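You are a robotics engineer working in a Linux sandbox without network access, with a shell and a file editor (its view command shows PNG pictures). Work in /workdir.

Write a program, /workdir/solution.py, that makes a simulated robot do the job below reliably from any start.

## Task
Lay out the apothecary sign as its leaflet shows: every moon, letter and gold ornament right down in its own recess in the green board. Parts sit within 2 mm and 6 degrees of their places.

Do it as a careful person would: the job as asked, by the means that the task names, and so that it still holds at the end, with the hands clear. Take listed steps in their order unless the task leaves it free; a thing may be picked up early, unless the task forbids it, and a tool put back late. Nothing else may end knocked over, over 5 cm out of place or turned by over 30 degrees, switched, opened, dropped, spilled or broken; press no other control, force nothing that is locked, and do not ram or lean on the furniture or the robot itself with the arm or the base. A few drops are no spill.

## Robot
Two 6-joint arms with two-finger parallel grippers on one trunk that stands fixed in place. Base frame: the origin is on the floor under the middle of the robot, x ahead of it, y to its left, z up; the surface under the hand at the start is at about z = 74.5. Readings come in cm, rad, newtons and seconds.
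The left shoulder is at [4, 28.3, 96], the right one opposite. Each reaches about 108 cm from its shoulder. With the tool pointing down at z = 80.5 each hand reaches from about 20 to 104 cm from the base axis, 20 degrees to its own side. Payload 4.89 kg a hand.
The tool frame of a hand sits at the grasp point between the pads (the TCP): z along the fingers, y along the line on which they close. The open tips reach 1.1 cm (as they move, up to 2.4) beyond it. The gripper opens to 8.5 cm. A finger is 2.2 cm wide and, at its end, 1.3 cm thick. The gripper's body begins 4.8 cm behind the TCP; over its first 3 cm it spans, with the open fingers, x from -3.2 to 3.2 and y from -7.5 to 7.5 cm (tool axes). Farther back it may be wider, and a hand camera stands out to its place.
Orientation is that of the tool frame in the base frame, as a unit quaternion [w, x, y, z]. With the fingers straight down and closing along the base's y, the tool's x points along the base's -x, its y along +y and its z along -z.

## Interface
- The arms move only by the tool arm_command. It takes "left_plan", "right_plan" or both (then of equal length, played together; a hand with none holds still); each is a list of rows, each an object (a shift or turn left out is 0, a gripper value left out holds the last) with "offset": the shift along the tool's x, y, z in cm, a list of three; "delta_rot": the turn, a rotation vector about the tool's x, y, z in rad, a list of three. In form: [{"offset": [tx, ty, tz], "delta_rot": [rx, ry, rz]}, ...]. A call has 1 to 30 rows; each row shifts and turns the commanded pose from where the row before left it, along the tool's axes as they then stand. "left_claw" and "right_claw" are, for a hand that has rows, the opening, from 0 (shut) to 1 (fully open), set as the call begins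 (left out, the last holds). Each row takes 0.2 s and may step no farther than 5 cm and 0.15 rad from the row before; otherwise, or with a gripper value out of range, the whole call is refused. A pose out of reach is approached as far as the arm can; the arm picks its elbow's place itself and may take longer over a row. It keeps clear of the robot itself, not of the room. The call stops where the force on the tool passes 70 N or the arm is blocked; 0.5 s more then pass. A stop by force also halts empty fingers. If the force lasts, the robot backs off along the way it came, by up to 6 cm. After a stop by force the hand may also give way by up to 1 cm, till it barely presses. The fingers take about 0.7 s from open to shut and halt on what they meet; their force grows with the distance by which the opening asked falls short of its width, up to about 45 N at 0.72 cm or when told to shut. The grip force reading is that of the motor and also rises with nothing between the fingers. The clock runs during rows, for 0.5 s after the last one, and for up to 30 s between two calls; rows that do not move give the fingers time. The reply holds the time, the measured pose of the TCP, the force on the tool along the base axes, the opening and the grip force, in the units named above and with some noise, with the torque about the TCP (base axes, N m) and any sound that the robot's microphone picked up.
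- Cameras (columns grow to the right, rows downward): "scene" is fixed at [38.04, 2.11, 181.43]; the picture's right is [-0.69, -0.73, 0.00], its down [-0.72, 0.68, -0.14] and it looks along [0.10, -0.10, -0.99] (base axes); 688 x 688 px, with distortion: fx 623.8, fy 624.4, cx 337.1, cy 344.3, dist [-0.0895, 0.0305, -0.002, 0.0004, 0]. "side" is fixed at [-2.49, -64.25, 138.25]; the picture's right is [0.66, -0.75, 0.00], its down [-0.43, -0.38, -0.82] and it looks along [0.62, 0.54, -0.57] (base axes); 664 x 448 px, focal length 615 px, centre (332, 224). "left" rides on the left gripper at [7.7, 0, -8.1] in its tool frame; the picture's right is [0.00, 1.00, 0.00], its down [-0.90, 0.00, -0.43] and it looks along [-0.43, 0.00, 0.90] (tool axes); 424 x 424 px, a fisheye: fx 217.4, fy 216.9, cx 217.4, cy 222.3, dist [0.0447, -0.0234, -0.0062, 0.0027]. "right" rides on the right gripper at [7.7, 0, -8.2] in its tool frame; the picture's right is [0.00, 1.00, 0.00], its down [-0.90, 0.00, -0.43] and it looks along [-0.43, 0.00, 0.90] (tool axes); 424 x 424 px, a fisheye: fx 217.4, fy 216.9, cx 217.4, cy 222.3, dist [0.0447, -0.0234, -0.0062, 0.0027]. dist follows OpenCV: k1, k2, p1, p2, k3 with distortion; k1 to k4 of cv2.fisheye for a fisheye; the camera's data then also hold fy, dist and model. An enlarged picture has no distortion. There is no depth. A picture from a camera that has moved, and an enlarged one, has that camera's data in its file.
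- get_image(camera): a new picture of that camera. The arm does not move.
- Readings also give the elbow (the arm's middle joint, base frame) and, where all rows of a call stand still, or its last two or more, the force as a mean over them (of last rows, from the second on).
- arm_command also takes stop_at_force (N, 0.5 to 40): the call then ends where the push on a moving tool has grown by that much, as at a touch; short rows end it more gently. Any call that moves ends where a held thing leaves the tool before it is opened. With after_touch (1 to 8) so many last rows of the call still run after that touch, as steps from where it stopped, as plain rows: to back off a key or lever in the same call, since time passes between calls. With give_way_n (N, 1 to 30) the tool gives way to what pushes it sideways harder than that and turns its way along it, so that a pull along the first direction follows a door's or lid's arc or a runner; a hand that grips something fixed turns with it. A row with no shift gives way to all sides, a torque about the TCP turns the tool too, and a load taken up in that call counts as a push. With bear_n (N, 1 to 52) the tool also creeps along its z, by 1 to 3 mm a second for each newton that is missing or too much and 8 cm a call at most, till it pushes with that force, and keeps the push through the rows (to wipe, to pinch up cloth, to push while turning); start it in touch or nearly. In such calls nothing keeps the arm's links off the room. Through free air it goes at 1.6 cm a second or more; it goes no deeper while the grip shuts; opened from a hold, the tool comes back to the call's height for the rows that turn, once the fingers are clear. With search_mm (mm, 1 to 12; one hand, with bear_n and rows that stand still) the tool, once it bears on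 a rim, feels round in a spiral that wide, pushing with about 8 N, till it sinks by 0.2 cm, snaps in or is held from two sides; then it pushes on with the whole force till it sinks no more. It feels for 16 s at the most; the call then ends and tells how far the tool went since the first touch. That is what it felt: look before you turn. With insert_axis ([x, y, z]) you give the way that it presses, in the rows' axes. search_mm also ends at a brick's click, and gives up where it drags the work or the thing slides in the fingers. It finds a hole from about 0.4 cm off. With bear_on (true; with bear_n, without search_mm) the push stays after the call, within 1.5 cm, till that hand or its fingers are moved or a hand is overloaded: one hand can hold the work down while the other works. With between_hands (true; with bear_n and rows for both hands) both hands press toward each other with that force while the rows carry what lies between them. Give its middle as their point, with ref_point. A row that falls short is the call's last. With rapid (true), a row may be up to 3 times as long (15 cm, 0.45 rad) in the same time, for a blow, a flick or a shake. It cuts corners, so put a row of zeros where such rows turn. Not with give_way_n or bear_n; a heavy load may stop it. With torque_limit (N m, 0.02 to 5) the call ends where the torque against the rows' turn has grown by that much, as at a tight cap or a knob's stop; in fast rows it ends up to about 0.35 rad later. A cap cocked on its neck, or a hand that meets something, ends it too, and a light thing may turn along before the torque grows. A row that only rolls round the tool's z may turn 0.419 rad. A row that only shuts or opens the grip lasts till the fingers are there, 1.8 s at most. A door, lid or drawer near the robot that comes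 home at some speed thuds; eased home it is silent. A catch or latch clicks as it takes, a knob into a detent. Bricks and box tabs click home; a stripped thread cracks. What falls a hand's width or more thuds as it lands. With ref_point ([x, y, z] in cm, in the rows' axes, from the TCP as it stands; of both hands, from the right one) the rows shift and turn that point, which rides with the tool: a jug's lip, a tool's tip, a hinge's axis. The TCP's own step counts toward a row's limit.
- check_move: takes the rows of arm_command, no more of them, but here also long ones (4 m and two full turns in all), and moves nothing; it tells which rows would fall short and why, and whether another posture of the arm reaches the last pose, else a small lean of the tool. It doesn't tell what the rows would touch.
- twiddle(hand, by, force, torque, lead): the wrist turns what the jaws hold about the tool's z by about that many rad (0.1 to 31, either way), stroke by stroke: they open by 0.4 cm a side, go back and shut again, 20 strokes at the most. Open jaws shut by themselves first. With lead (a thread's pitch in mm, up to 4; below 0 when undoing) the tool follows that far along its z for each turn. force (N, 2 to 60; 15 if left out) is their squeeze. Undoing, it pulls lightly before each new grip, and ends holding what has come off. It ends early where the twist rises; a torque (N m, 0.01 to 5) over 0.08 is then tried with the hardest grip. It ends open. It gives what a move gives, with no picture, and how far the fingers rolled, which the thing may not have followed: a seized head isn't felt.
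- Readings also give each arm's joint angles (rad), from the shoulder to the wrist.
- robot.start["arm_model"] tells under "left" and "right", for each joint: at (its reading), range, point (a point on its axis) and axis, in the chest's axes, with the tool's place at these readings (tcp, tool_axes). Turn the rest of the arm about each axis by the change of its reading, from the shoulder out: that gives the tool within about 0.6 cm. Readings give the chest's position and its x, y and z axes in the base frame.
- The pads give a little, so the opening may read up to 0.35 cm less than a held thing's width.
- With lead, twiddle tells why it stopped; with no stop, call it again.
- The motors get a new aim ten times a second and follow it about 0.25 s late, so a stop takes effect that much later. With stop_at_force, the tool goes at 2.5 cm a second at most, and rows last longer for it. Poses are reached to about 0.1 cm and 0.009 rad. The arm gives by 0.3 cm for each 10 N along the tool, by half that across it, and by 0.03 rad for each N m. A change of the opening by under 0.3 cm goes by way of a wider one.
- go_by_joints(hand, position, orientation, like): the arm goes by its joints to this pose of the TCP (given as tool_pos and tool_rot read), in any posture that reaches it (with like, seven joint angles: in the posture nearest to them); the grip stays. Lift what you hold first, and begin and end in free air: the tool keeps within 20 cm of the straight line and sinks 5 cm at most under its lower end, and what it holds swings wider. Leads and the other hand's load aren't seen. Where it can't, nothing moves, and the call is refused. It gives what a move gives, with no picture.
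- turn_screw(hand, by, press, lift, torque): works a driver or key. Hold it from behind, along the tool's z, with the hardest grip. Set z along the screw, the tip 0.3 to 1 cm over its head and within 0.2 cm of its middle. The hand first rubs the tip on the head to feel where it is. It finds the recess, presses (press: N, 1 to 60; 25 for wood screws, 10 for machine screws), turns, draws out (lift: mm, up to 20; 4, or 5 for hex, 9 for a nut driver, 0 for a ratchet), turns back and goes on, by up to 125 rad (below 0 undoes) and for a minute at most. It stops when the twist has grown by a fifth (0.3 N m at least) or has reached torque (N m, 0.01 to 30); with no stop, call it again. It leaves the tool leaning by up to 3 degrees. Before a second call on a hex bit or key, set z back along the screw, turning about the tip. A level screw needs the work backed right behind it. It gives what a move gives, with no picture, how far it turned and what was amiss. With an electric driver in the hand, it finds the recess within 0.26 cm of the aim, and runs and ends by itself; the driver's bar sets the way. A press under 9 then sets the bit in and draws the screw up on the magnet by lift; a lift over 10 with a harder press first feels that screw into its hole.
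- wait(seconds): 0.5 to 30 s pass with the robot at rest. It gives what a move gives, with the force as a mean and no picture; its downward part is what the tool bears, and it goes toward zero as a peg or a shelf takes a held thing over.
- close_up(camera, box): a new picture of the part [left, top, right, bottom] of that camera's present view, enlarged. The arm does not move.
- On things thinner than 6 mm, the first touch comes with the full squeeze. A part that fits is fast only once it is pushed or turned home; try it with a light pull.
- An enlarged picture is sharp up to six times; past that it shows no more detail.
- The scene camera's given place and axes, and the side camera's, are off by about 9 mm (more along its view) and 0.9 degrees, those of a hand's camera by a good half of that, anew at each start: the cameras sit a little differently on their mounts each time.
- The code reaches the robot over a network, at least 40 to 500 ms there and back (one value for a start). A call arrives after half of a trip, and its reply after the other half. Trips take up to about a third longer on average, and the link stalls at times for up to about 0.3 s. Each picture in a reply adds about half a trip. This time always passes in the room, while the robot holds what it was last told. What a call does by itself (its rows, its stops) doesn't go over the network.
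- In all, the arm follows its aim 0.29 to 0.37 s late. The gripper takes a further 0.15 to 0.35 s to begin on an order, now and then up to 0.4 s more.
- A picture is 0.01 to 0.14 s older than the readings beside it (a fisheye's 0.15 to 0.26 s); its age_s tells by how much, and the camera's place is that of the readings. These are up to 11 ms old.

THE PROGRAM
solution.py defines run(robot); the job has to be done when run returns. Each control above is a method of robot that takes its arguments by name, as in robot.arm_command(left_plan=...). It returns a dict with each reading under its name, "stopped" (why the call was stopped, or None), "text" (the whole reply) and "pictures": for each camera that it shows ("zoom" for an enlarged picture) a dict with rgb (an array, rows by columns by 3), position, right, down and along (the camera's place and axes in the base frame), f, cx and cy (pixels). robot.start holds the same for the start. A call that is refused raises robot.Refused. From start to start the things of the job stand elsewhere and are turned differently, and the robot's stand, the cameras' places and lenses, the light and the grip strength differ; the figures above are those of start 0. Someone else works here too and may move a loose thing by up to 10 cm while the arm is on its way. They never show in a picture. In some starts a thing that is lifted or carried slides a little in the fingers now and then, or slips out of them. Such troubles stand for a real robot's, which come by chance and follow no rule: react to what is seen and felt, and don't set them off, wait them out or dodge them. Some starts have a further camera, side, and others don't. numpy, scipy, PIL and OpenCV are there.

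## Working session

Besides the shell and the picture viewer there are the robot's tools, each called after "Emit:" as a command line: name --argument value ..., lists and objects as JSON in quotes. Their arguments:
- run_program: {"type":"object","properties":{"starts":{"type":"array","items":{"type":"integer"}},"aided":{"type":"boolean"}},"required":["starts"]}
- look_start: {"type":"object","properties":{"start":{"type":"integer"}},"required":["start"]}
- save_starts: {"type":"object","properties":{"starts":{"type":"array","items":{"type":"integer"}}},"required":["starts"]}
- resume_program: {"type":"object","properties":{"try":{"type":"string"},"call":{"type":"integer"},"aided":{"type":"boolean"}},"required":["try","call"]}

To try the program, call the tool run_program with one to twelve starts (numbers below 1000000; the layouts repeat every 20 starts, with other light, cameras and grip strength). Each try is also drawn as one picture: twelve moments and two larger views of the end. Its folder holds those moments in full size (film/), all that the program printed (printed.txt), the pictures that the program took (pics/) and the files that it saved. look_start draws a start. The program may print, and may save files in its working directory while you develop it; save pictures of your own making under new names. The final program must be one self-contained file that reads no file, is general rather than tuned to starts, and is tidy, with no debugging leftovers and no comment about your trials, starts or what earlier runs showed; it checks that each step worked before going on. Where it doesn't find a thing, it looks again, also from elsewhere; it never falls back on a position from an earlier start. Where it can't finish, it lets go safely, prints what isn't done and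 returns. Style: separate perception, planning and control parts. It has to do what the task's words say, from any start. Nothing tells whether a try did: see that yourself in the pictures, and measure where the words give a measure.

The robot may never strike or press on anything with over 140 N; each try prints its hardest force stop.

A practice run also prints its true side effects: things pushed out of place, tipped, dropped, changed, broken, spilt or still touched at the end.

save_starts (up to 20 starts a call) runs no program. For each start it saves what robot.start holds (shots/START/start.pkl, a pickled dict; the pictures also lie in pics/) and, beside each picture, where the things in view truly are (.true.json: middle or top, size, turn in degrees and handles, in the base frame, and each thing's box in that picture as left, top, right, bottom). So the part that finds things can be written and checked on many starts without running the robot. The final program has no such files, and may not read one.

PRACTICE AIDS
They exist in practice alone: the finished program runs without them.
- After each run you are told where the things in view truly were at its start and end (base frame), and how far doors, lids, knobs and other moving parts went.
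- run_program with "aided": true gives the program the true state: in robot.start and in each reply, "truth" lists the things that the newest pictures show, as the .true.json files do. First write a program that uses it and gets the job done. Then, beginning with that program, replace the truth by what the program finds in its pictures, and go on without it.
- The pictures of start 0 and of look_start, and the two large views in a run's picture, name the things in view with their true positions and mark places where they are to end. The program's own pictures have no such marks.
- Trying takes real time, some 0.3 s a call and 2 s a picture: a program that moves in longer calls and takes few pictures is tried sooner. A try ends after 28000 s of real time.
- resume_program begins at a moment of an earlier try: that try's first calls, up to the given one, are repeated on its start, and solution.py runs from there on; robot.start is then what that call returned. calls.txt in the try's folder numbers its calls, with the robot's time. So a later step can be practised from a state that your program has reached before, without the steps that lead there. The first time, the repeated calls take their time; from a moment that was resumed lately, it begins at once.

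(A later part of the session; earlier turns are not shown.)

Emit:
run_program --starts '[5]' --aided true

```text
start 5: the program ran to its end; ended at 4 s after 10 calls; force stops 0; side effects: none; picture: runs/003_start5/film.png
truly, at the start (base frame, cm): recessed sign board middle [66.6, -2.5, 75.2], turned -90.0 degrees; full moon middle [58.2, 35.3, 75.1], turned -13.0 degrees; gibbous moon middle [54.9, -36.6, 75.1], turned -77.0 degrees; half moon middle [60.6, -43.0, 75.1], turned -78.0 degrees; thick crescent moon middle [49.2, 19.0, 75.1], turned -2.0 degrees; crescent moon middle [58.8, -25.4, 75.1], turned 88.0 degrees; thin crescent moon middle [64.8, 28.8, 75.1], turned -67.0 degrees; sign letter a middle [70.5, 31.1, 75.1], turned -82.0 degrees; sign letter f middle [61.5, 21.5, 75.1], turned -73.0 degrees; sign letter a middle [47.9, -34.0, 75.1], turned 173.0 degrees; sign letter e middle [64.3, 34.5, 75.1], turned -178.0 degrees; sign letter r middle [53.4, 29.5, 75.1], turned 79.0 degrees; sign letter i middle [67.1, -35.5, 75.1], turned 108.0 degrees; sign letter e middle [69.9, -24.8, 75.1], turned -4.0 degrees; sign letter s middle [49.1, -26.8, 75.1], turned 169.0 degrees; gold scroll middle [74.1, -31.9, 75.2], turned -7.0 degrees
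truly, at the end (base frame, cm): recessed sign board middle [66.6, -2.5, 75.2], turned -90.0 degrees; full moon middle [58.2, 35.3, 75.1], turned -13.0 degrees; gibbous moon middle [54.9, -36.6, 75.1], turned -77.0 degrees; half moon middle [60.6, -43.0, 75.1], turned -78.0 degrees; thick crescent moon middle [49.2, 19.0, 75.1], turned -2.0 degrees; crescent moon middle [58.8, -25.4, 75.1], turned 88.0 degrees; thin crescent moon middle [64.8, 28.8, 75.1], turned -67.0 degrees; sign letter a middle [70.5, 31.1, 75.1], turned -82.0 degrees; sign letter f middle [61.5, 21.5, 75.1], turned -73.0 degrees; sign letter a middle [47.9, -34.0, 75.1], turned 173.0 degrees; sign letter e middle [64.3, 34.5, 75.1], turned -178.0 degrees; sign letter r middle [53.4, 29.5, 75.1], turned 79.0 degrees; sign letter i middle [67.1, -35.5, 75.1], turned 108.0 degrees; sign letter e middle [69.9, -24.8, 75.1], turned -4.0 degrees; sign letter s middle [49.1, -26.8, 75.1], turned 169.0 degrees; gold scroll middle [74.1, -31.9, 75.2], turned -7.0 degrees
ame': 'full moon', 'centre': [58.2, 35.3, 75.1], 'size': [4.4, 4.4, 1.3], 'yaw': -13.0, 'tilt': 0, 'foot_top_z': [74.5, 75.8]}, {'name': 'gibbous moon', 'centre': [54.9, -36.6, 75.1], 'size': [3.3, 4.4, 1.3], 'yaw': -77.0, 'tilt': 0, 'foot_top_z': [74.5, 75.8]}, {'name': 'half moon', 'centre': [60.6, -43.0, 75.1], 'size': [2.2, 4.4, 1.3], 'yaw': -78.0, 'tilt': 0, 'foot_top_z': [74.5, 75.8]}, {'name': 'thick crescent moon', 'centre': [49.2, 19.0, 75.1], 'size': [1.9, 4.3, 1.3], 'yaw': -2.0, 'tilt': 0, 'foot_top_z': [74.5, 75.8]}, {'name': 'crescent moon', 'centre': [58.8, -25.4, 75.1], 'size': [1.6, 4.1, 1.3], 'yaw': 88.0, 'tilt': 0, 'foot_top_z': [74.5, 75.8]}, {'name': 'thin crescent moon', 'centre': [64.8, 28.8, 75.1], 'size': [1.2, 3.7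, 1.3], 'yaw': -67.0, 'tilt': 0, 'foot_top_z': [74.5, 75.8]}, {'name': 'sign letter a', 'centre': [70.5, 31.1, 75.1], 'size': [3.0, 3.3, 1.3], 'yaw': -82.0, 'tilt': 0, 'foot_top_z': [74.5, 75.8]}, {'name': 'sign letter f', 'centre': [61.5, 21.5, 75.1], 'size': [2.5, 3.3, 1.3], 'yaw': -73.0, 'tilt': 0, 'foot_top_z': [74.5, 75.8]}, {'name': 'sign letter a', 'centre': [47.9, -34.0, 75.1], 'size': [3.0, 3.3, 1.3], 'yaw': 173.0, 'tilt': 0, 'foot_top_z': [74.5, 75.8]}, {'name': 'sign letter e', 'centre': [64.3, 34.5, 75.1], 'size': [2.5, 3.3, 1.3], 'yaw': -178.0, 'tilt': 0, 'foot_top_z': [74.5, 75.8]}, {'name': 'sign letter r', 'centre': [53.4, 29.5, 75.1], 'size': [2.6, 3.3, 1.3], 'yaw': 79.0, 'tilt': 0, 'foot_top_z': [74.5, 75.8]}, {'name': 'sign letter i', 'centre': [67.1, -35.5, 75.1], 'size': [1.7, 3.3, 1.3], 'yaw': 108.0, 'tilt': 0, 'foot_top_z': [74.5, 75.8]}, {'name': 'sign letter e', 'centre': [69.9, -24.8, 75.1], 'size': [2.5, 3.3, 1.3], 'yaw': -4.0, 'tilt': 0, 'foot_top_z': [74.5, 75.8]}, {'name': 'sign letter s', 'centre': [49.1, -26.8, 75.1], 'size': [2.6, 3.3, 1.3], 'yaw': 169.0, 'tilt': 0, 'foot_top_z': [74.5, 75.8]}, {'name': 'gold scroll', 'centre': [74.1, -31.9, 75.2], 'size': [6.2, 5.0, 1.5], 'yaw': -7.0, 'tilt': 0, 'foot_top_z': [74.5, 76.0]}], 'pictures': {}}
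['Refused', '__class__', '__delattr__', '__dict__', '__dir__', '__doc__', '__eq__', '__firstlineno__', '__format__', '__ge__', '__getattr__', '__getattribute__', '__getstate__', '__gt__', '__hash__', '__init__', '__init_subclass__', '__le__', '__lt__', '__module__', '__ne__', '__new__', '__reduce__', '__reduce_ex__', '__repr__', '__setattr__', '__sizeof__', '__static_attributes__', '__str__', '__subclasshook__', '__weakref__', '_answer', '_n', 'start']
```

```bash
cd /workdir; ls -R runs/003_start5; cat runs/003_start5/calls.txt; grep -v "^\[(" runs/003_start5/printed.txt | cut -c1-700 | head -150
```

```text
runs/003_start5:
calls.txt
film
film.png
out.pkl
pics
printed.txt
solution.py

runs/003_start5/film:
00_0s.png
01_0s.png
02_0s.png
03_0s.png
04_0s.png
05_0s.png
06_4s.png
07_4s.png
08_4s.png
09_4s.png
10_4s.png
11_4s.png

runs/003_start5/pics:
000_left.json
000_left.png
000_right.json
000_right.png
000_scene.json
000_scene.png
000_side.json
000_side.png
001_zoom.json
001_zoom.png
003_zoom.json
003_zoom.png
004_zoom.json
004_zoom.png
005_zoom.json
005_zoom.png
006_zoom.json
006_zoom.png
007_left.json
007_left.png
1 0.2 s close_up
2 1.8 s arm_command
3 1.9 s close_up
4 2.1 s close_up
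5 2.2 s close_up
6 2.4 s close_up
7 2.5 s get_image
8 3.7 s wait
9 3.8 s check_move
10 3.9 s check_move
2.09 times; it has an f, cx and cy of its own
time_s: 1.8
left_tool_pos: [54.26, 39.19, 107.23]
left_tool_rot: [0.002, 0.0, 1.0, -0.002]
left_ft_force: [-1.0, 0.1, -0.1]
left_torque: [-0.02, -0.03, 0.0]
left_gripper_width: 8.51
left_gripper_force: 0.0
left_joint angles: [-0.225, -0.052, 0.0, 1.803, 1.752, 1.567, -0.225]
left_elbow: [3.88, 40.95, 138.31]
right_tool_pos: [47.54, -39.74, 103.47]
right_tool_rot: [0.001, 0.0, 1.0, 0.002]
right_ft_force: [-0.5, 0.1, 0.2]
right_torque: [0.02, -0.01, -0.01]
right_gripper_width: 8.52
right_gripper_force: 0.1
right_joint angles: [-0.278, -0.204, 0.0, 2.032, 1.829, 1.566, -0.278]
right_elbow: [-2.41, -39.05, 137.61]
left joints allow a turn about the tool's z of: [2.793, -3.142]
right joints allow a turn about the tool's z of: [3.316, -2.793]
chest position: [0.01, 0.02, 96.0]
chest axes: [[1.0, 0.0, -0.0002], [0.0, 1.0, -0.0001], [0.0002, 0.0001, 1.0]]
dict_keys([])
1.76 times; it has an f, cx and cy of its own
{'position': array([ 46.55,  39.24, 115.48]), 'right': array([-1.2e-03,  1.0e+00,  8.0e-04]), 'down': array([9.026e-01, 7.000e-04, 4.304e-01]), 'along': array([ 0.4304,  0.0013, -0.9026]), 'f': 382.2, 'cx': 254.7, 'cy': 266.4, 'age_s': 0.182} (424, 424, 3)
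5.94 times; it has an f, cx and cy of its own
{'position': array([ 46.54,  39.23, 115.5 ]), 'right': array([-0.0011,  1.    ,  0.0012]), 'down': array([9.026e-01, 5.000e-04, 4.303e-01]), 'along': array([ 0.4303,  0.0016, -0.9026]), 'f': 1292.1, 'cx': 226.6, 'cy': 195.4, 'age_s': 0.208} (424, 424, 3)
1.76 times; it has an f, cx and cy of its own
{'position': array([ 46.56,  39.23, 115.5 ]), 'right': array([-0.0011,  1.    ,  0.0014]), 'down': array([9.028e-01, 4.000e-04, 4.299e-01]), 'along': array([ 0.4299,  0.0017, -0.9028]), 'f': 382.2, 'cx': 254.7, 'cy': 364.6, 'age_s': 0.201} (424, 424, 3)
taken
{'position': array([ 46.55,  39.23, 115.5 ]), 'right': array([-0.0011,  1.    ,  0.0014]), 'down': array([9.028e-01, 4.000e-04, 4.299e-01]), 'along': array([ 0.4299,  0.0018, -0.9028]), 'f': 217.4, 'cx': 217.4, 'cy': 222.3, 'fy': 216.9, 'dist': array([ 0.0447, -0.0234, -0.0062,  0.0027]), 'model': 'fisheye', 'age_s': 0.184}
time_s: 3.7
left_tool_pos: [54.27, 39.15, 107.28]
left_tool_rot: [0.0, 0.0, 1.0, 0.0]
left_ft_force: [0.3, 0.4, -0.2]
left_mean force: [0.12, 0.08, 0.15]
left_torque: [-0.02, 0.01, 0.01]
left_gripper_width: 8.51
left_gripper_force: 0.1
left_joint angles: [-0.222, -0.051, 0.0, 1.799, 1.749, 1.571, -0.222]
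left_elbow: [3.83, 40.81, 138.2]
right_tool_pos: [47.57, -39.75, 103.51]
right_tool_rot: [0.0, 0.0, 1.0, 0.0]
right_ft_force: [-0.8, 0.2, 0.0]
right_mean force: [-0.13, 0.25, 0.21]
right_torque: [0.01, 0.02, 0.02]
right_gripper_width: 8.52
right_gripper_force: 0.0
right_joint angles: [-0.274, -0.202, 0.0, 2.028, 1.827, 1.571, -0.274]
right_elbow: [-1.75, -39.1, 137.17]
chest position: [-0.01, 0.01, 96.0]
chest axes: [[1.0, 0.0, 0.0], [0.0, 1.0, 0.0], [0.0, 0.0, 1.0]]
dict_keys(['stopped', 'text', 'time_s', 'left_tool_pos', 'left_tool_rot', 'left_ft_force', 'left_mean force', 'left_torque', 'left_gripper_width', 'left_gripper_force', 'left_joint angles', 'left_elbow', 'right_tool_pos', 'right_tool_rot', 'right_ft_force', 'right_mean force', 'right_torque', 'right_gripper_width', 'right_gripper_force', 'right_joint angles', 'right_elbow', 'chest position', 'chest axes', 'truth', 'pictures'])
{'stopped': None, 'text': 'left hand would fall short: row 1 (row 1: joint 3 at its end (1 is at the shoulder); short by 23.5 cm and 0.0 rad; no clear posture reaches the last pose from here)', 'left hand would fall short': 'row 1 (row 1: joint 3 at its end (1 is at the shoulder); short by 23.5 cm and 0.0 rad; no clear posture reaches the last pose from here)', 'truth': [{'name': 'recessed sign board', 'centre': [66.6, -2.5, 75.2], 'size': [36.0, 28.0, 1.3], 'yaw': -90.0, 'tilt': 0, 'foot_top_z': [74.5, 75.8]}, {'name': 'full moon', 'centre': [58.2, 35.3, 75.1], 'size': [4.4, 4.4, 1.3], 'yaw': -13.0, 'tilt': 0, 'foot_top_z': [74.5, 75.8]}, {'name': 'gibbous moon', 'centre': [54.9, -36.6, 75.
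{'stopped': None, 'text': 'every row is in reach', 'every row is in reach': '', 'truth': [{'name': 'recessed sign board', 'centre': [66.6, -2.5, 75.2], 'size': [36.0, 28.0, 1.3], 'yaw': -90.0, 'tilt': 0, 'foot_top_z': [74.5, 75.8]}, {'name': 'full moon', 'centre': [58.2, 35.3, 75.1], 'size': [4.4, 4.4, 1.3], 'yaw': -13.0, 'tilt': 0, 'foot_top_z': [74.5, 75.8]}, {'name': 'gibbous moon', 'centre': [54.9, -36.6, 75.1], 'size': [3.3, 4.4, 1.3], 'yaw': -77.0, 'tilt': 0, 'foot_top_z': [74.5, 75.8]}, {'name': 'half moon', 'centre': [60.6, -43.0, 75.1], 'size': [2.2, 4.4, 1.3], 'yaw': -78.0, 'tilt': 0, 'foot_top_z': [74.5, 75.8]}, {'name': 'thick crescent moon', 'centre': [49.2, 19.0, 75.1], 'size':
['Refused', '__class__', '__delattr__', '__dict__', '__dir__', '__doc__', '__eq__', '__firstlineno__', '__format__', '__ge__', '__getattr__', '__getattribute__', '__getstate__', '__gt__', '__hash__', '__init__', '__init_subclass__', '__le__', '__lt__', '__module__', '__ne__', '__new__', '__reduce__', '__reduce_ex__', '__repr__', '__setattr__', '__sizeof__', '__static_attributes__', '__str__', '__subclasshook__', '__weakref__', '_answer', '_n', 'start']
```

```bash
cd /workdir; python3 -c "
from PIL import Image
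W=Image.new('RGB',(688*2,688+424))
d='runs/003_start5/pics/'
W.paste(Image.open(d+'001_zoom.png'),(0,0));W.paste(Image.open(d+'003_zoom.png'),(688,0))
W.paste(Image.open(d+'004_zoom.png'),(0,688));W.paste(Image.open(d+'005_zoom.png'),(424,688));W.paste(Image.open(d+'007_left.png'),(848,688))
W.save('pics/m3.png')
"; cat runs/003_start5/pics/001_zoom.json;  cat runs/003_start5/pics/003_zoom.json
```

```text
{"position": [29.17, 1.29, 177.57], "right": [-0.1678, -0.9858, 0.0], "down": [-0.953, 0.1622, -0.2559], "along": [0.2523, -0.0429, -0.9667], "f": 1287.4, "cx": 424.6, "cy": 778.4, "age_s": 0.118}{"position": [29.17, 1.29, 177.57], "right": [-0.1678, -0.9858, 0.0], "down": [-0.953, 0.1622, -0.2559], "along": [0.2523, -0.0429, -0.9667], "f": 1754.8, "cx": 422.1, "cy": 413.4, "age_s": 0.113}
```

View /workdir/pics/m3.png

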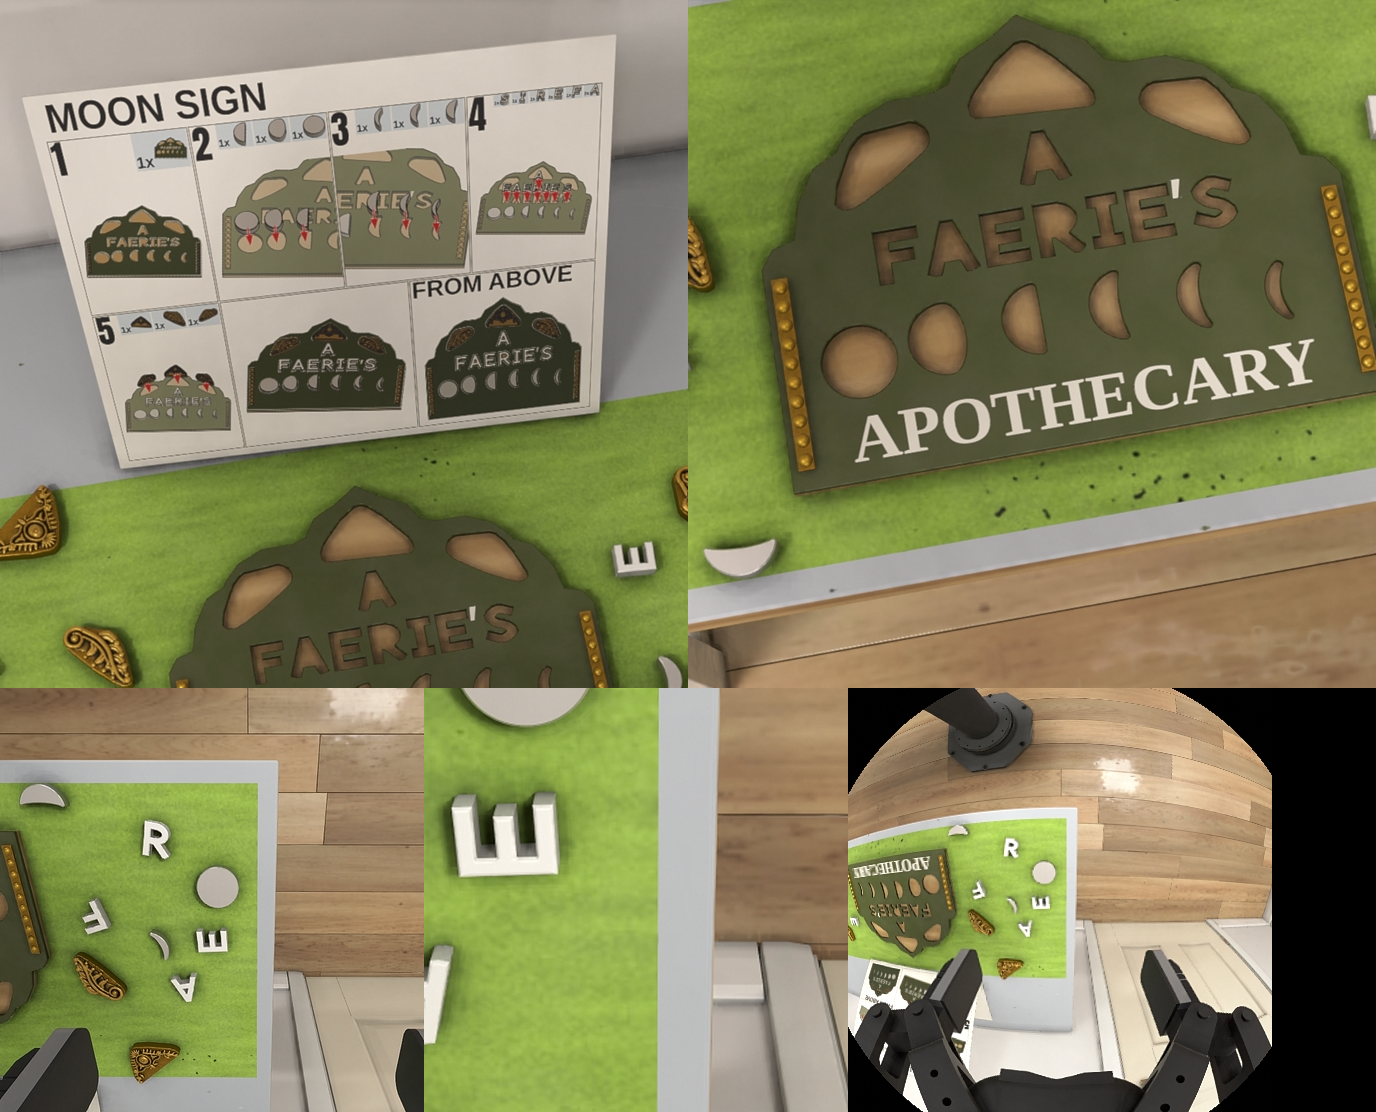

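```bash
cd /workdir; mkdir -p dev; cat > dev/cam.py <<'EOF'
import numpy as np, cv2
def project(p, X):
    R=np.array([p['right'],p['down'],p['along']],float)
    c=(np.asarray(X,float)-p['position'])@R.T
    x,y=c[...,0]/c[...,2],c[...,1]/c[...,2]
    m=p.get('model')
    if m=='radial':
        k1,k2,p1,p2,k3=p['dist']; r2=x*x+y*y; g=1+r2*(k1+r2*(k2+r2*k3))
        x,y=x*g+2*p1*x*y+p2*(r2+2*x*x), y*g+p1*(r2+2*y*y)+2*p2*x*y
    elif m=='fisheye':
        r=np.hypot(c[...,0],c[...,1])+1e-9; t=np.arctan2(r,c[...,2]); k=p['dist']; t2=t*t
        d=t*(1+t2*(k[0]+t2*(k[1]+t2*(k[2]+t2*k[3]))))
        x,y=c[...,0]/r*d,c[...,1]/r*d
    return np.stack([p['cx']+p['f']*x,p['cy']+p.get('fy',p['f'])*y],-1)
def topdown(p,x0,x1,y0,y1,z,s):
    xs=np.arange(x1,x0,-1/s); ys=np.arange(y1,y0,-1/s)
    X=np.stack(np.broadcast_arrays(xs[:,None],ys[None,:],z),-1)
    uv=project(p,X).astype(np.float32)
    return cv2.remap(p['rgb'],uv[...,0],uv[...,1],cv2.INTER_LINEAR)
EOF
python3 -c "
import sys; sys.path.insert(0,'dev')
from cam import *
from PIL import Image
import json,pickle
W=Image.new('RGB',(650*3,375*4))
for k,i in enumerate(range(10,20)):
    s=pickle.load(open(f'shots/{i}/start.pkl','rb'))
    W.paste(Image.fromarray(topdown(s['pictures']['scene'],30,105,-68,62,75,5)),(650*(k%3),375*(k//3)))
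W.save('pics/m2.png')
for i in range(20):
    s=pickle.load(open(f'shots/{i}/start.pkl','rb'))
    T={}
    for c in s['pictures']:
        for t in json.load(open(f'shots/{i}/pics/000_{c}.true.json'))['things']:
            T[(t['name'],tuple(t['centre']))]=t
    b=[t for t in T.values() if 'board' in t['name']][0]
    P=np.array([t['centre'] for t in T.values()])
    print(i,b['centre'],b['yaw'],b['foot_top_z'],len(T),P.min(0),P.max(0),list(s['pictures']), s['pictures']['scene']['rgb'].shape,s['pictures']['scene']['position'], set(t['tilt'] for t in T.values()))
"
```

```text
0 [61.2, -7.5, 75.2] -90.0 [74.5, 75.8] 16 [ 44.1 -47.7  75.1] [72.9 30.1 75.2] ['scene', 'right', 'left', 'side'] (688, 688, 3) [ 38.04   2.11 181.43] {0}
1 [64.9, -2.5, 75.2] -91.0 [74.5, 75.8] 16 [ 45.8 -44.   75.1] [74.4 37.3 75.2] ['scene', 'right', 'left', 'side'] (688, 688, 3) [ 32.87  12.39 181.79] {0}
2 [67.1, -7.6, 75.2] -91.0 [74.5, 75.8] 16 [ 48.5 -49.4  75.1] [78.2 32.8 75.2] ['scene', 'right', 'left', 'side'] (688, 688, 3) [ 78.82 -14.66 181.83] {0}
3 [56.2, -2.5, 75.2] -90.0 [74.5, 75.8] 16 [ 37.5 -42.9  75.1] [71.1 35.5 75.2] ['scene', 'right', 'left', 'side'] (688, 688, 3) [ 74.68 -10.96 181.24] {0}
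4 [56.2, 2.5, 75.2] -90.0 [74.5, 75.8] 16 [ 39.4 -38.9  75.1] [70.1 43.  75.2] ['scene', 'right', 'left', 'side'] (688, 688, 3) [ 22.13  30.19 177.29] {0}
5 [66.6, -2.5, 75.2] -90.0 [74.5, 75.8] 16 [ 47.9 -43.   75.1] [74.1 35.3 75.2] ['scene', 'right', 'left', 'side'] (688, 688, 3) [ 29.17   1.29 177.57] {0}
6 [50.3, 4.9, 75.2] -91.0 [74.5, 75.8] 16 [ 38.  -33.2  75.1] [74.  44.4 75.2] ['scene', 'right', 'left', 'side'] (688, 688, 3) [ 24.91  17.37 180.3 ] {0}
7 [57.1, -11.8, 75.2] 1.0 [74.5, 75.8] 16 [ 40.5 -47.9  75.1] [81.7 29.8 75.2] ['scene', 'right', 'left', 'side'] (688, 688, 3) [ 32.86  -6.61 183.25] {0}
8 [53.7, 1.5, 75.2] -90.0 [74.5, 75.8] 16 [ 34.6 -38.9  75.1] [63.6 41.7 75.2] ['scene', 'right', 'left', 'side'] (688, 688, 3) [ 20.68 -14.2  182.62] {0}
9 [69.0, 2.7, 75.2] -90.0 [74.5, 75.8] 16 [ 52.5 -35.4  75.1] [89.5 43.9 75.2] ['scene', 'right', 'left', 'side'] (688, 688, 3) [ 87.87 -12.81 183.58] {0}
10 [61.2, 7.5, 75.2] -90.0 [74.5, 75.8] 16 [ 44.1 -29.6  75.1] [76.8 47.3 75.2] ['scene', 'right', 'left', 'side'] (688, 688, 3) [ 73.26   1.74 217.02] {0}
11 [58.0, 9.7, 75.2] -92.0 [74.5, 75.8] 16 [ 40.9 -31.3  75.1] [75.7 47.5 75.2] ['scene', 'right', 'left', 'side'] (688, 688, 3) [ 85.71  -1.39 179.67] {0}
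12 [66.2, 7.5, 75.2] -90.0 [74.5, 75.8] 16 [ 50.6 -30.5  75.1] [78.7 48.1 75.2] ['scene', 'right', 'left', 'side'] (688, 688, 3) [ 25.8   12.36 175.96] {0}
13 [60.8, 3.3, 75.2] -90.0 [74.5, 75.8] 16 [ 40.7 -39.   75.1] [70.1 43.2 75.2] ['scene', 'right', 'left', 'side'] (688, 688, 3) [ 30.05  11.69 181.74] {0}
14 [68.3, 6.2, 75.2] -102.0 [74.5, 75.8] 16 [ 49.  -34.4  75.1] [80.  45.8 75.2] ['scene', 'right', 'left', 'side'] (688, 688, 3) [ 59.88 -10.47 217.04] {0}
15 [51.2, 7.5, 75.2] -90.0 [74.5, 75.8] 16 [ 33.6 -30.2  75.1] [73.1 46.2 75.2] ['scene', 'right', 'left', 'side'] (688, 688, 3) [ 40.23  21.88 184.09] {0}
16 [58.4, 7.8, 75.2] -87.0 [74.5, 75.8] 16 [ 39.1 -30.9  75.1] [80.3 48.6 75.2] ['scene', 'right', 'left', 'side'] (688, 688, 3) [ 23.72  13.28 181.11] {0}
17 [63.7, 6.8, 75.2] -93.0 [74.5, 75.8] 16 [ 43.3 -31.8  75.1] [71.4 44.3 75.2] ['scene', 'right', 'left', 'side'] (688, 688, 3) [ 71.57  -5.14 180.45] {0}
18 [61.2, -7.5, 75.2] -90.0 [74.5, 75.8] 16 [ 43.6 -44.2  75.1] [76.3 30.4 75.2] ['scene', 'right', 'left', 'side'] (688, 688, 3) [ 39.74   7.48 181.26] {0}
19 [60.1, 14.0, 75.2] -89.0 [74.5, 75.8] 16 [ 40.7 -25.6  75.1] [73.  52.4 75.2] ['scene', 'right', 'left', 'side'] (688, 688, 3) [ 18.17  26.79 181.74] {0}
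```

View /workdir/pics/m2.png

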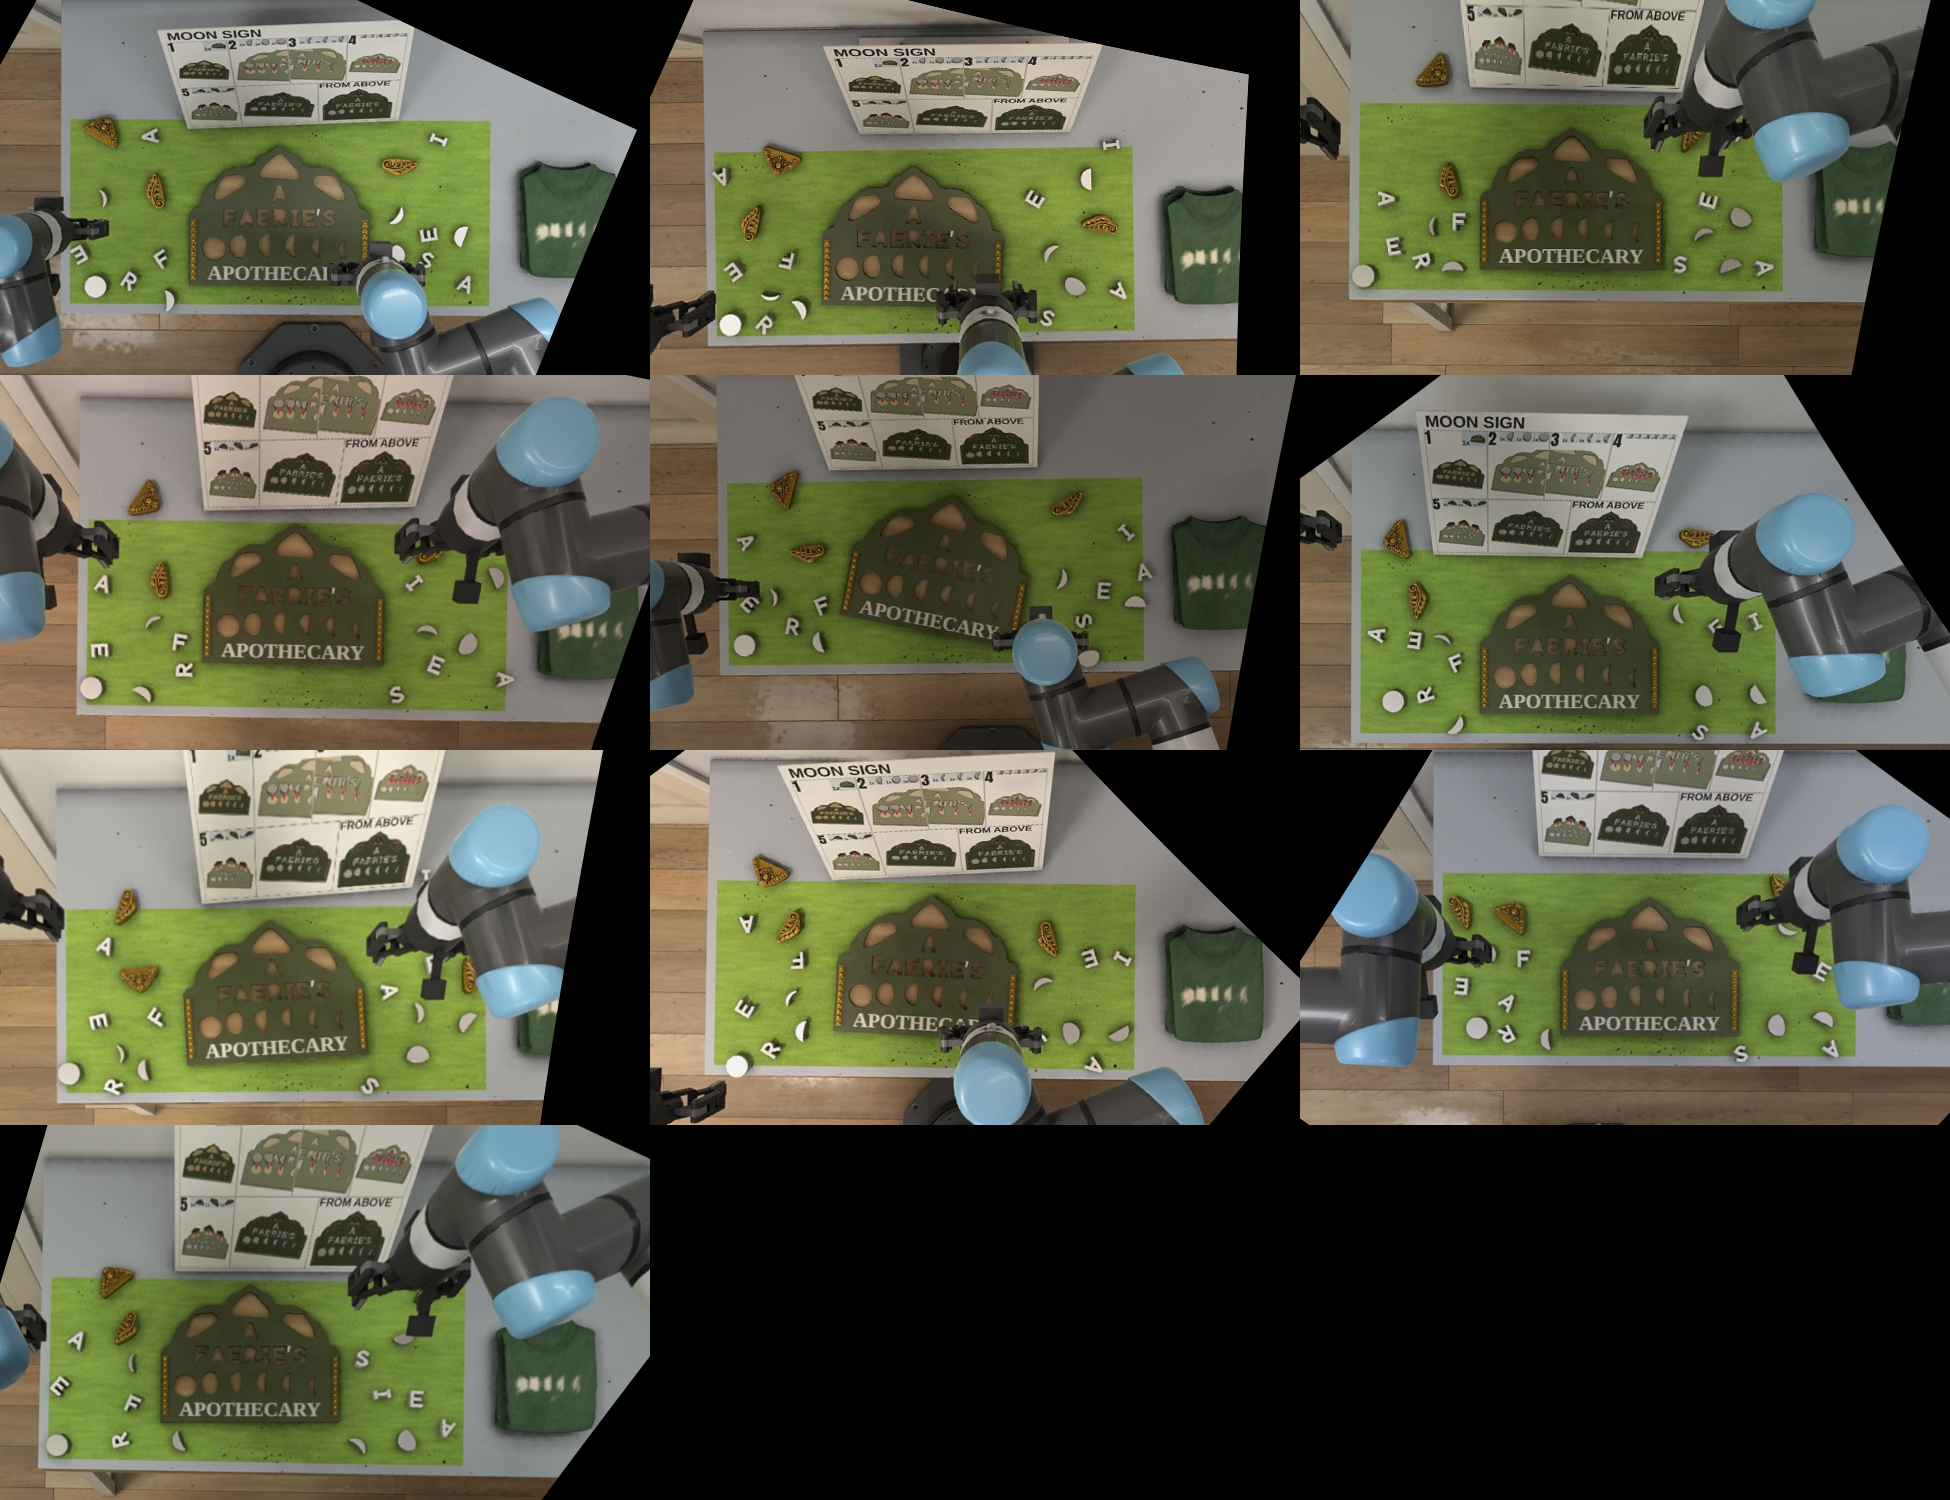

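```bash
cd /workdir; cat > dev/lib0.py <<'EOF'
import numpy as np, cv2, pickle
from scipy.spatial.transform import Rotation as Rot
def project(p, X):
    R=np.array([p['right'],p['down'],p['along']],float)
    c=(np.asarray(X,float)-p['position'])@R.T
    x,y=c[...,0]/c[...,2],c[...,1]/c[...,2]
    m=p.get('model')
    if m=='radial':
        k1,k2,p1,p2,k3=p['dist']; r2=x*x+y*y; g=1+r2*(k1+r2*(k2+r2*k3))
        x,y=x*g+2*p1*x*y+p2*(r2+2*x*x), y*g+p1*(r2+2*y*y)+2*p2*x*y
    elif m=='fisheye':
        r=np.hypot(c[...,0],c[...,1])+1e-9; t=np.arctan2(r,c[...,2]); k=p['dist']; t2=t*t
        d=t*(1+t2*(k[0]+t2*(k[1]+t2*(k[2]+t2*k[3]))))
        x,y=c[...,0]/r*d,c[...,1]/r*d
    return np.stack([p['cx']+p['f']*x,p['cy']+p.get('fy',p['f'])*y],-1)
def down(yaw): return Rot.from_rotvec([0,0,yaw]).as_matrix()@np.diag([-1.,1,-1])
class Hand:
    def __init__(s,robot,side):
        s.r=robot; s.side=side; s.st=robot.start; s.yaw=0.
        s.lens=robot.start['pictures'][side]
        R=np.array([s.lens['right'],s.lens['down'],s.lens['along']]).T
        p,Rt=s.pose(); s.mR=Rt.T@R; s.mp=Rt.T@(s.lens['position']-p)
    def pose(s):
        q=s.st[s.side+'_tool_rot']
        return np.array(s.st[s.side+'_tool_pos']),Rot.from_quat([*q[1:],q[0]]).as_matrix()
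    def go(s,p,yaw,tilt=0.,claw=None,step=3.,**kw):
        p0,R0=s.pose(); p=np.array(p,float)
        t0=(Rot.from_matrix(down(s.yaw).T@R0)).as_rotvec()
        t1=np.array([0,tilt,0])
        n=int(max(1,np.ceil(np.linalg.norm(p-p0)/step),np.ceil((abs(yaw-s.yaw)+np.linalg.norm(t1-t0))/0.14)))
        rows=[];pp,RR=p0,R0
        for k in range(1,n+1):
            a=k/n; pk=p0+(p-p0)*a; Rk=down(s.yaw+(yaw-s.yaw)*a)@Rot.from_rotvec(t0+(t1-t0)*a).as_matrix()
            rows.append({'offset':(RR.T@(pk-pp)).tolist(),'delta_rot':Rot.from_matrix(RR.T@Rk).as_rotvec().tolist()}); pp,RR=pk,Rk
        for i in range(0,n,30):
            a={s.side+'_plan':rows[i:i+30]}
            if claw is not None: a[s.side+'_claw']=claw
            s.st=s.r.arm_command(**a,**kw)
            if s.st['stopped']: print('STOP',s.st['stopped']); break
        s.yaw=yaw
        return s.st
    def cam_at(s,c,yaw,tilt=0.):
        R=down(yaw)@Rot.from_rotvec([0,tilt,0]).as_matrix()
        s.go(np.array(c)-R@s.mp,yaw,tilt); s.st=s.r.wait(seconds=0.7)
    def zoom(s,X,half):
        p,R=s.pose(); C=R@s.mR
        cam=dict(s.lens,position=p+R@s.mp,right=C[:,0],down=C[:,1],along=C[:,2])
        a=np.linspace(0,6.28,12)
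        uv=project(cam,np.array(X)+half*np.c_[np.cos(a),np.sin(a),0*a])
        lo,hi=np.clip(uv.min(0),0,423),np.clip(uv.max(0),0,423)
        r=s.r.close_up(camera=s.side,box=[int(lo[0]),int(lo[1]),int(hi[0])+1,int(hi[1])+1])
        z=r['pictures']['zoom']; z['tool']=(p,R); z['side']=s.side; z['q']=s.st[s.side+'_joint angles']; z['target']=np.array(X)
        return z
EOF
python3 -c "
import sys; sys.path.insert(0,'dev')
from cam import *
from PIL import Image
import json,pickle
s=pickle.load(open(f'runs/003_start5/out.pkl','rb'))
im=topdown(s['l']['pictures']['zoom'],40,90,10,45,75.9,10)
Image.fromarray(im).save('pics/m2.png')
"

```

```text
(no output)
```

View /workdir/pics/m2.png

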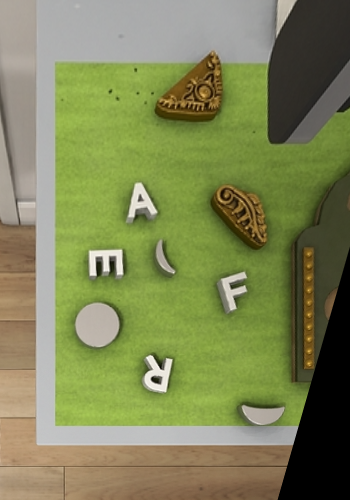

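```bash
cd /workdir; cp dev/lib0.py solution.py; cat >> solution.py <<'EOF'
def run(robot):
    L=Hand(robot,'left'); Rr=Hand(robot,'right')
    T=robot.start['truth']
    views=[]
    def add(z,tag): z['tag']=tag; views.append(z)
    Rr.go([45,-50,100],0)
    parts=[(t['name'],t['centre'],t['yaw']) for t in T if 'board' not in t['name']]+[('crest',[81.5,25.8,75.2],0),('scroll l',[68.8,21,75.2],0)]
    B=np.array([66.6,-2.5,75.6])
    def calib(H):
        for yaw,h,off in [(0,24,(0,0)),(0,15,(-3,5)),(0,15,(-3,-5)),(1.2,20,(0,0)),(2.3,20,(0,0)),(-1.2,20,(0,0)),(-2.3,20,(0,0))]:
            X=B+[off[0]-3,off[1],0]
            H.cam_at(X+[0,0,h],yaw); add(H.zoom(X,h*0.4),'cal')
        for yaw in (0,1.5,-1.5):
            X=B+[-3,0,0]; d=Rot.from_rotvec([0,0,yaw]).apply([-7.7,0,13.])
            H.cam_at(X+d,yaw); add(H.zoom(X,4.),'cal')
        for tilt in (0.4,-0.4):
            X=B+[-3,0,0]; R=down(0)@Rot.from_rotvec([0,tilt,0]).as_matrix()
            H.cam_at(X-R@[-3,0,20],0,tilt); add(H.zoom(X,7.),'cal')
    def partviews(H,sel):
        for n,c,y in sel:
            X=np.array([c[0],c[1],75.8]); half=4.3 if n in('crest','scroll l','gold scroll') else 2.6
            H.cam_at(X+[0,0,17],0); add(H.zoom(X,half),(n,c,y,'top'))
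            H.cam_at(X+[-7.7,0,12],0); add(H.zoom(X-[0,0,.5],half+.4),(n,c,y,'obl'))
    partviews(L,[p for p in parts if p[1][1]>0])
    calib(L)
    for i,x in enumerate([56,63,70,76]):
        ys=[-15,-7.5,0,7.5,15]
        for y in (ys if i%2 else ys[::-1]):
            X=np.array([x,y-2.5,75.6])
            if x==76 and abs(y)>10: continue
            L.cam_at(X+[-0,0,15] if x<76 else X+[-3,0,15],0); add(L.zoom(X,4.5),'grid')
    L.go([45,45,100],0)
    partviews(Rr,[p for p in parts if p[1][1]<0])
    calib(Rr)
    pickle.dump((views,{'left':(L.mp,L.mR),'right':(Rr.mp,Rr.mR)}),open('views.pkl','wb'))
EOF
```

```text
(no output)
```

Emit:
run_program --starts '[5]' --aided true

```text
start 5: the program ran to its end; ended at 279 s after 230 calls; force stops 0; side effects: none; picture: runs/004_start5/film.png
truly, at the start (base frame, cm): recessed sign board middle [66.6, -2.5, 75.2], turned -90.0 degrees; full moon middle [58.2, 35.3, 75.1], turned -13.0 degrees; gibbous moon middle [54.9, -36.6, 75.1], turned -77.0 degrees; half moon middle [60.6, -43.0, 75.1], turned -78.0 degrees; thick crescent moon middle [49.2, 19.0, 75.1], turned -2.0 degrees; crescent moon middle [58.8, -25.4, 75.1], turned 88.0 degrees; thin crescent moon middle [64.8, 28.8, 75.1], turned -67.0 degrees; sign letter a middle [70.5, 31.1, 75.1], turned -82.0 degrees; sign letter f middle [61.5, 21.5, 75.1], turned -73.0 degrees; sign letter a middle [47.9, -34.0, 75.1], turned 173.0 degrees; sign letter e middle [64.3, 34.5, 75.1], turned -178.0 degrees; sign letter r middle [53.4, 29.5, 75.1], turned 79.0 degrees; sign letter i middle [67.1, -35.5, 75.1], turned 108.0 degrees; sign letter e middle [69.9, -24.8, 75.1], turned -4.0 degrees; sign letter s middle [49.1, -26.8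, 75.1], turned 169.0 degrees; gold scroll middle [74.1, -31.9, 75.2], turned -7.0 degrees
truly, at the end (base frame, cm): recessed sign board middle [66.6, -2.5, 75.2], turned -90.0 degrees; full moon middle [58.2, 35.3, 75.1], turned -13.0 degrees; gibbous moon middle [54.9, -36.6, 75.1], turned -77.0 degrees; half moon middle [60.6, -43.0, 75.1], turned -78.0 degrees; thick crescent moon middle [49.2, 19.0, 75.1], turned -2.0 degrees; crescent moon middle [58.8, -25.4, 75.1], turned 88.0 degrees; thin crescent moon middle [64.8, 28.8, 75.1], turned -67.0 degrees; sign letter a middle [70.5, 31.1, 75.1], turned -82.0 degrees; sign letter f middle [61.5, 21.5, 75.1], turned -73.0 degrees; sign letter a middle [47.9, -34.0, 75.1], turned 173.0 degrees; sign letter e middle [64.3, 34.5, 75.1], turned -178.0 degrees; sign letter r middle [53.4, 29.5, 75.1], turned 79.0 degrees; sign letter i middle [67.1, -35.5, 75.1], turned 108.0 degrees; sign letter e middle [69.9, -24.8, 75.1], turned -4.0 degrees; sign letter s middle [49.1, -26.8, 75.1], turned 169.0 degrees; gold scroll middle [74.1, -31.9, 75.2], turned -7.0 degrees
```

```bash
ls /workdir/runs
```

```text
003_start5
004_start5
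```

```bash
cd /workdir; cat > dev/mont.py <<'EOF'
import numpy as np, cv2
def mont(ims,path,cols=6,size=None,labels=None):
    if size: ims=[cv2.resize(i,(size,size),interpolation=cv2.INTER_AREA) for i in ims]
    h=max(i.shape[0] for i in ims); w=max(i.shape[1] for i in ims)
    rows=(len(ims)+cols-1)//cols
    W=np.zeros((rows*h,cols*w,3),np.uint8)
    for k,i in enumerate(ims):
        if i.ndim==2: i=np.dstack([i]*3)
        i=np.ascontiguousarray(i.astype(np.uint8))
        if labels: cv2.putText(i,str(labels[k]),(3,14),0,0.45,(255,255,0),1)
        W[k//cols*h:k//cols*h+i.shape[0],k%cols*w:k%cols*w+i.shape[1]]=i
    cv2.imwrite(path,W[...,::-1])
EOF
python3 -c "
import sys; sys.path.insert(0,'dev')
from mont import *
import pickle
V,M=pickle.load(open('runs/004_start5/views.pkl','rb'))
print(M)
P=[v for v in V if isinstance(v['tag'],tuple)]
mont([v['rgb'] for v in P],'pics/m1.png',cols=8,size=240)
P=[v for v in V if not isinstance(v['tag'],tuple)]
mont([v['rgb'] for v in P][:24],'pics/m2.png',cols=6,size=300)
print([round(v['f']) for v in V])
"
```

```text
{'left': (array([ 7.74,  0.09, -8.24]), array([[ 9.000e-04, -9.029e-01, -4.299e-01],
       [ 1.000e+00,  1.000e-04,  1.600e-03],
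       [-1.500e-03, -4.299e-01,  9.029e-01]])), 'right': (array([ 7.69,  0.05, -8.16]), array([[ 7.000e-04, -9.028e-01, -4.300e-01],
       [ 1.000e+00,  1.000e-04,  1.600e-03],
       [-1.300e-03, -4.300e-01,  9.028e-01]]))}
[1123, 1002, 1097, 1015, 1112, 1002, 1130, 989, 1106, 1002, 1132, 991, 1123, 991, 674, 620, 662, 631, 385, 385, 389, 383, 386, 386, 389, 765, 787, 787, 542, 510, 543, 546, 549, 550, 551, 552, 548, 549, 552, 546, 545, 550, 552, 540, 538, 640, 644, 638, 1111, 1002, 1121, 1001, 1102, 1001, 1107, 1000, 1116, 1004, 1111, 1002, 1112, 1002, 653, 630, 385, 389, 385, 380, 392, 388, 386, 765, 780, 781, 543, 508]
```

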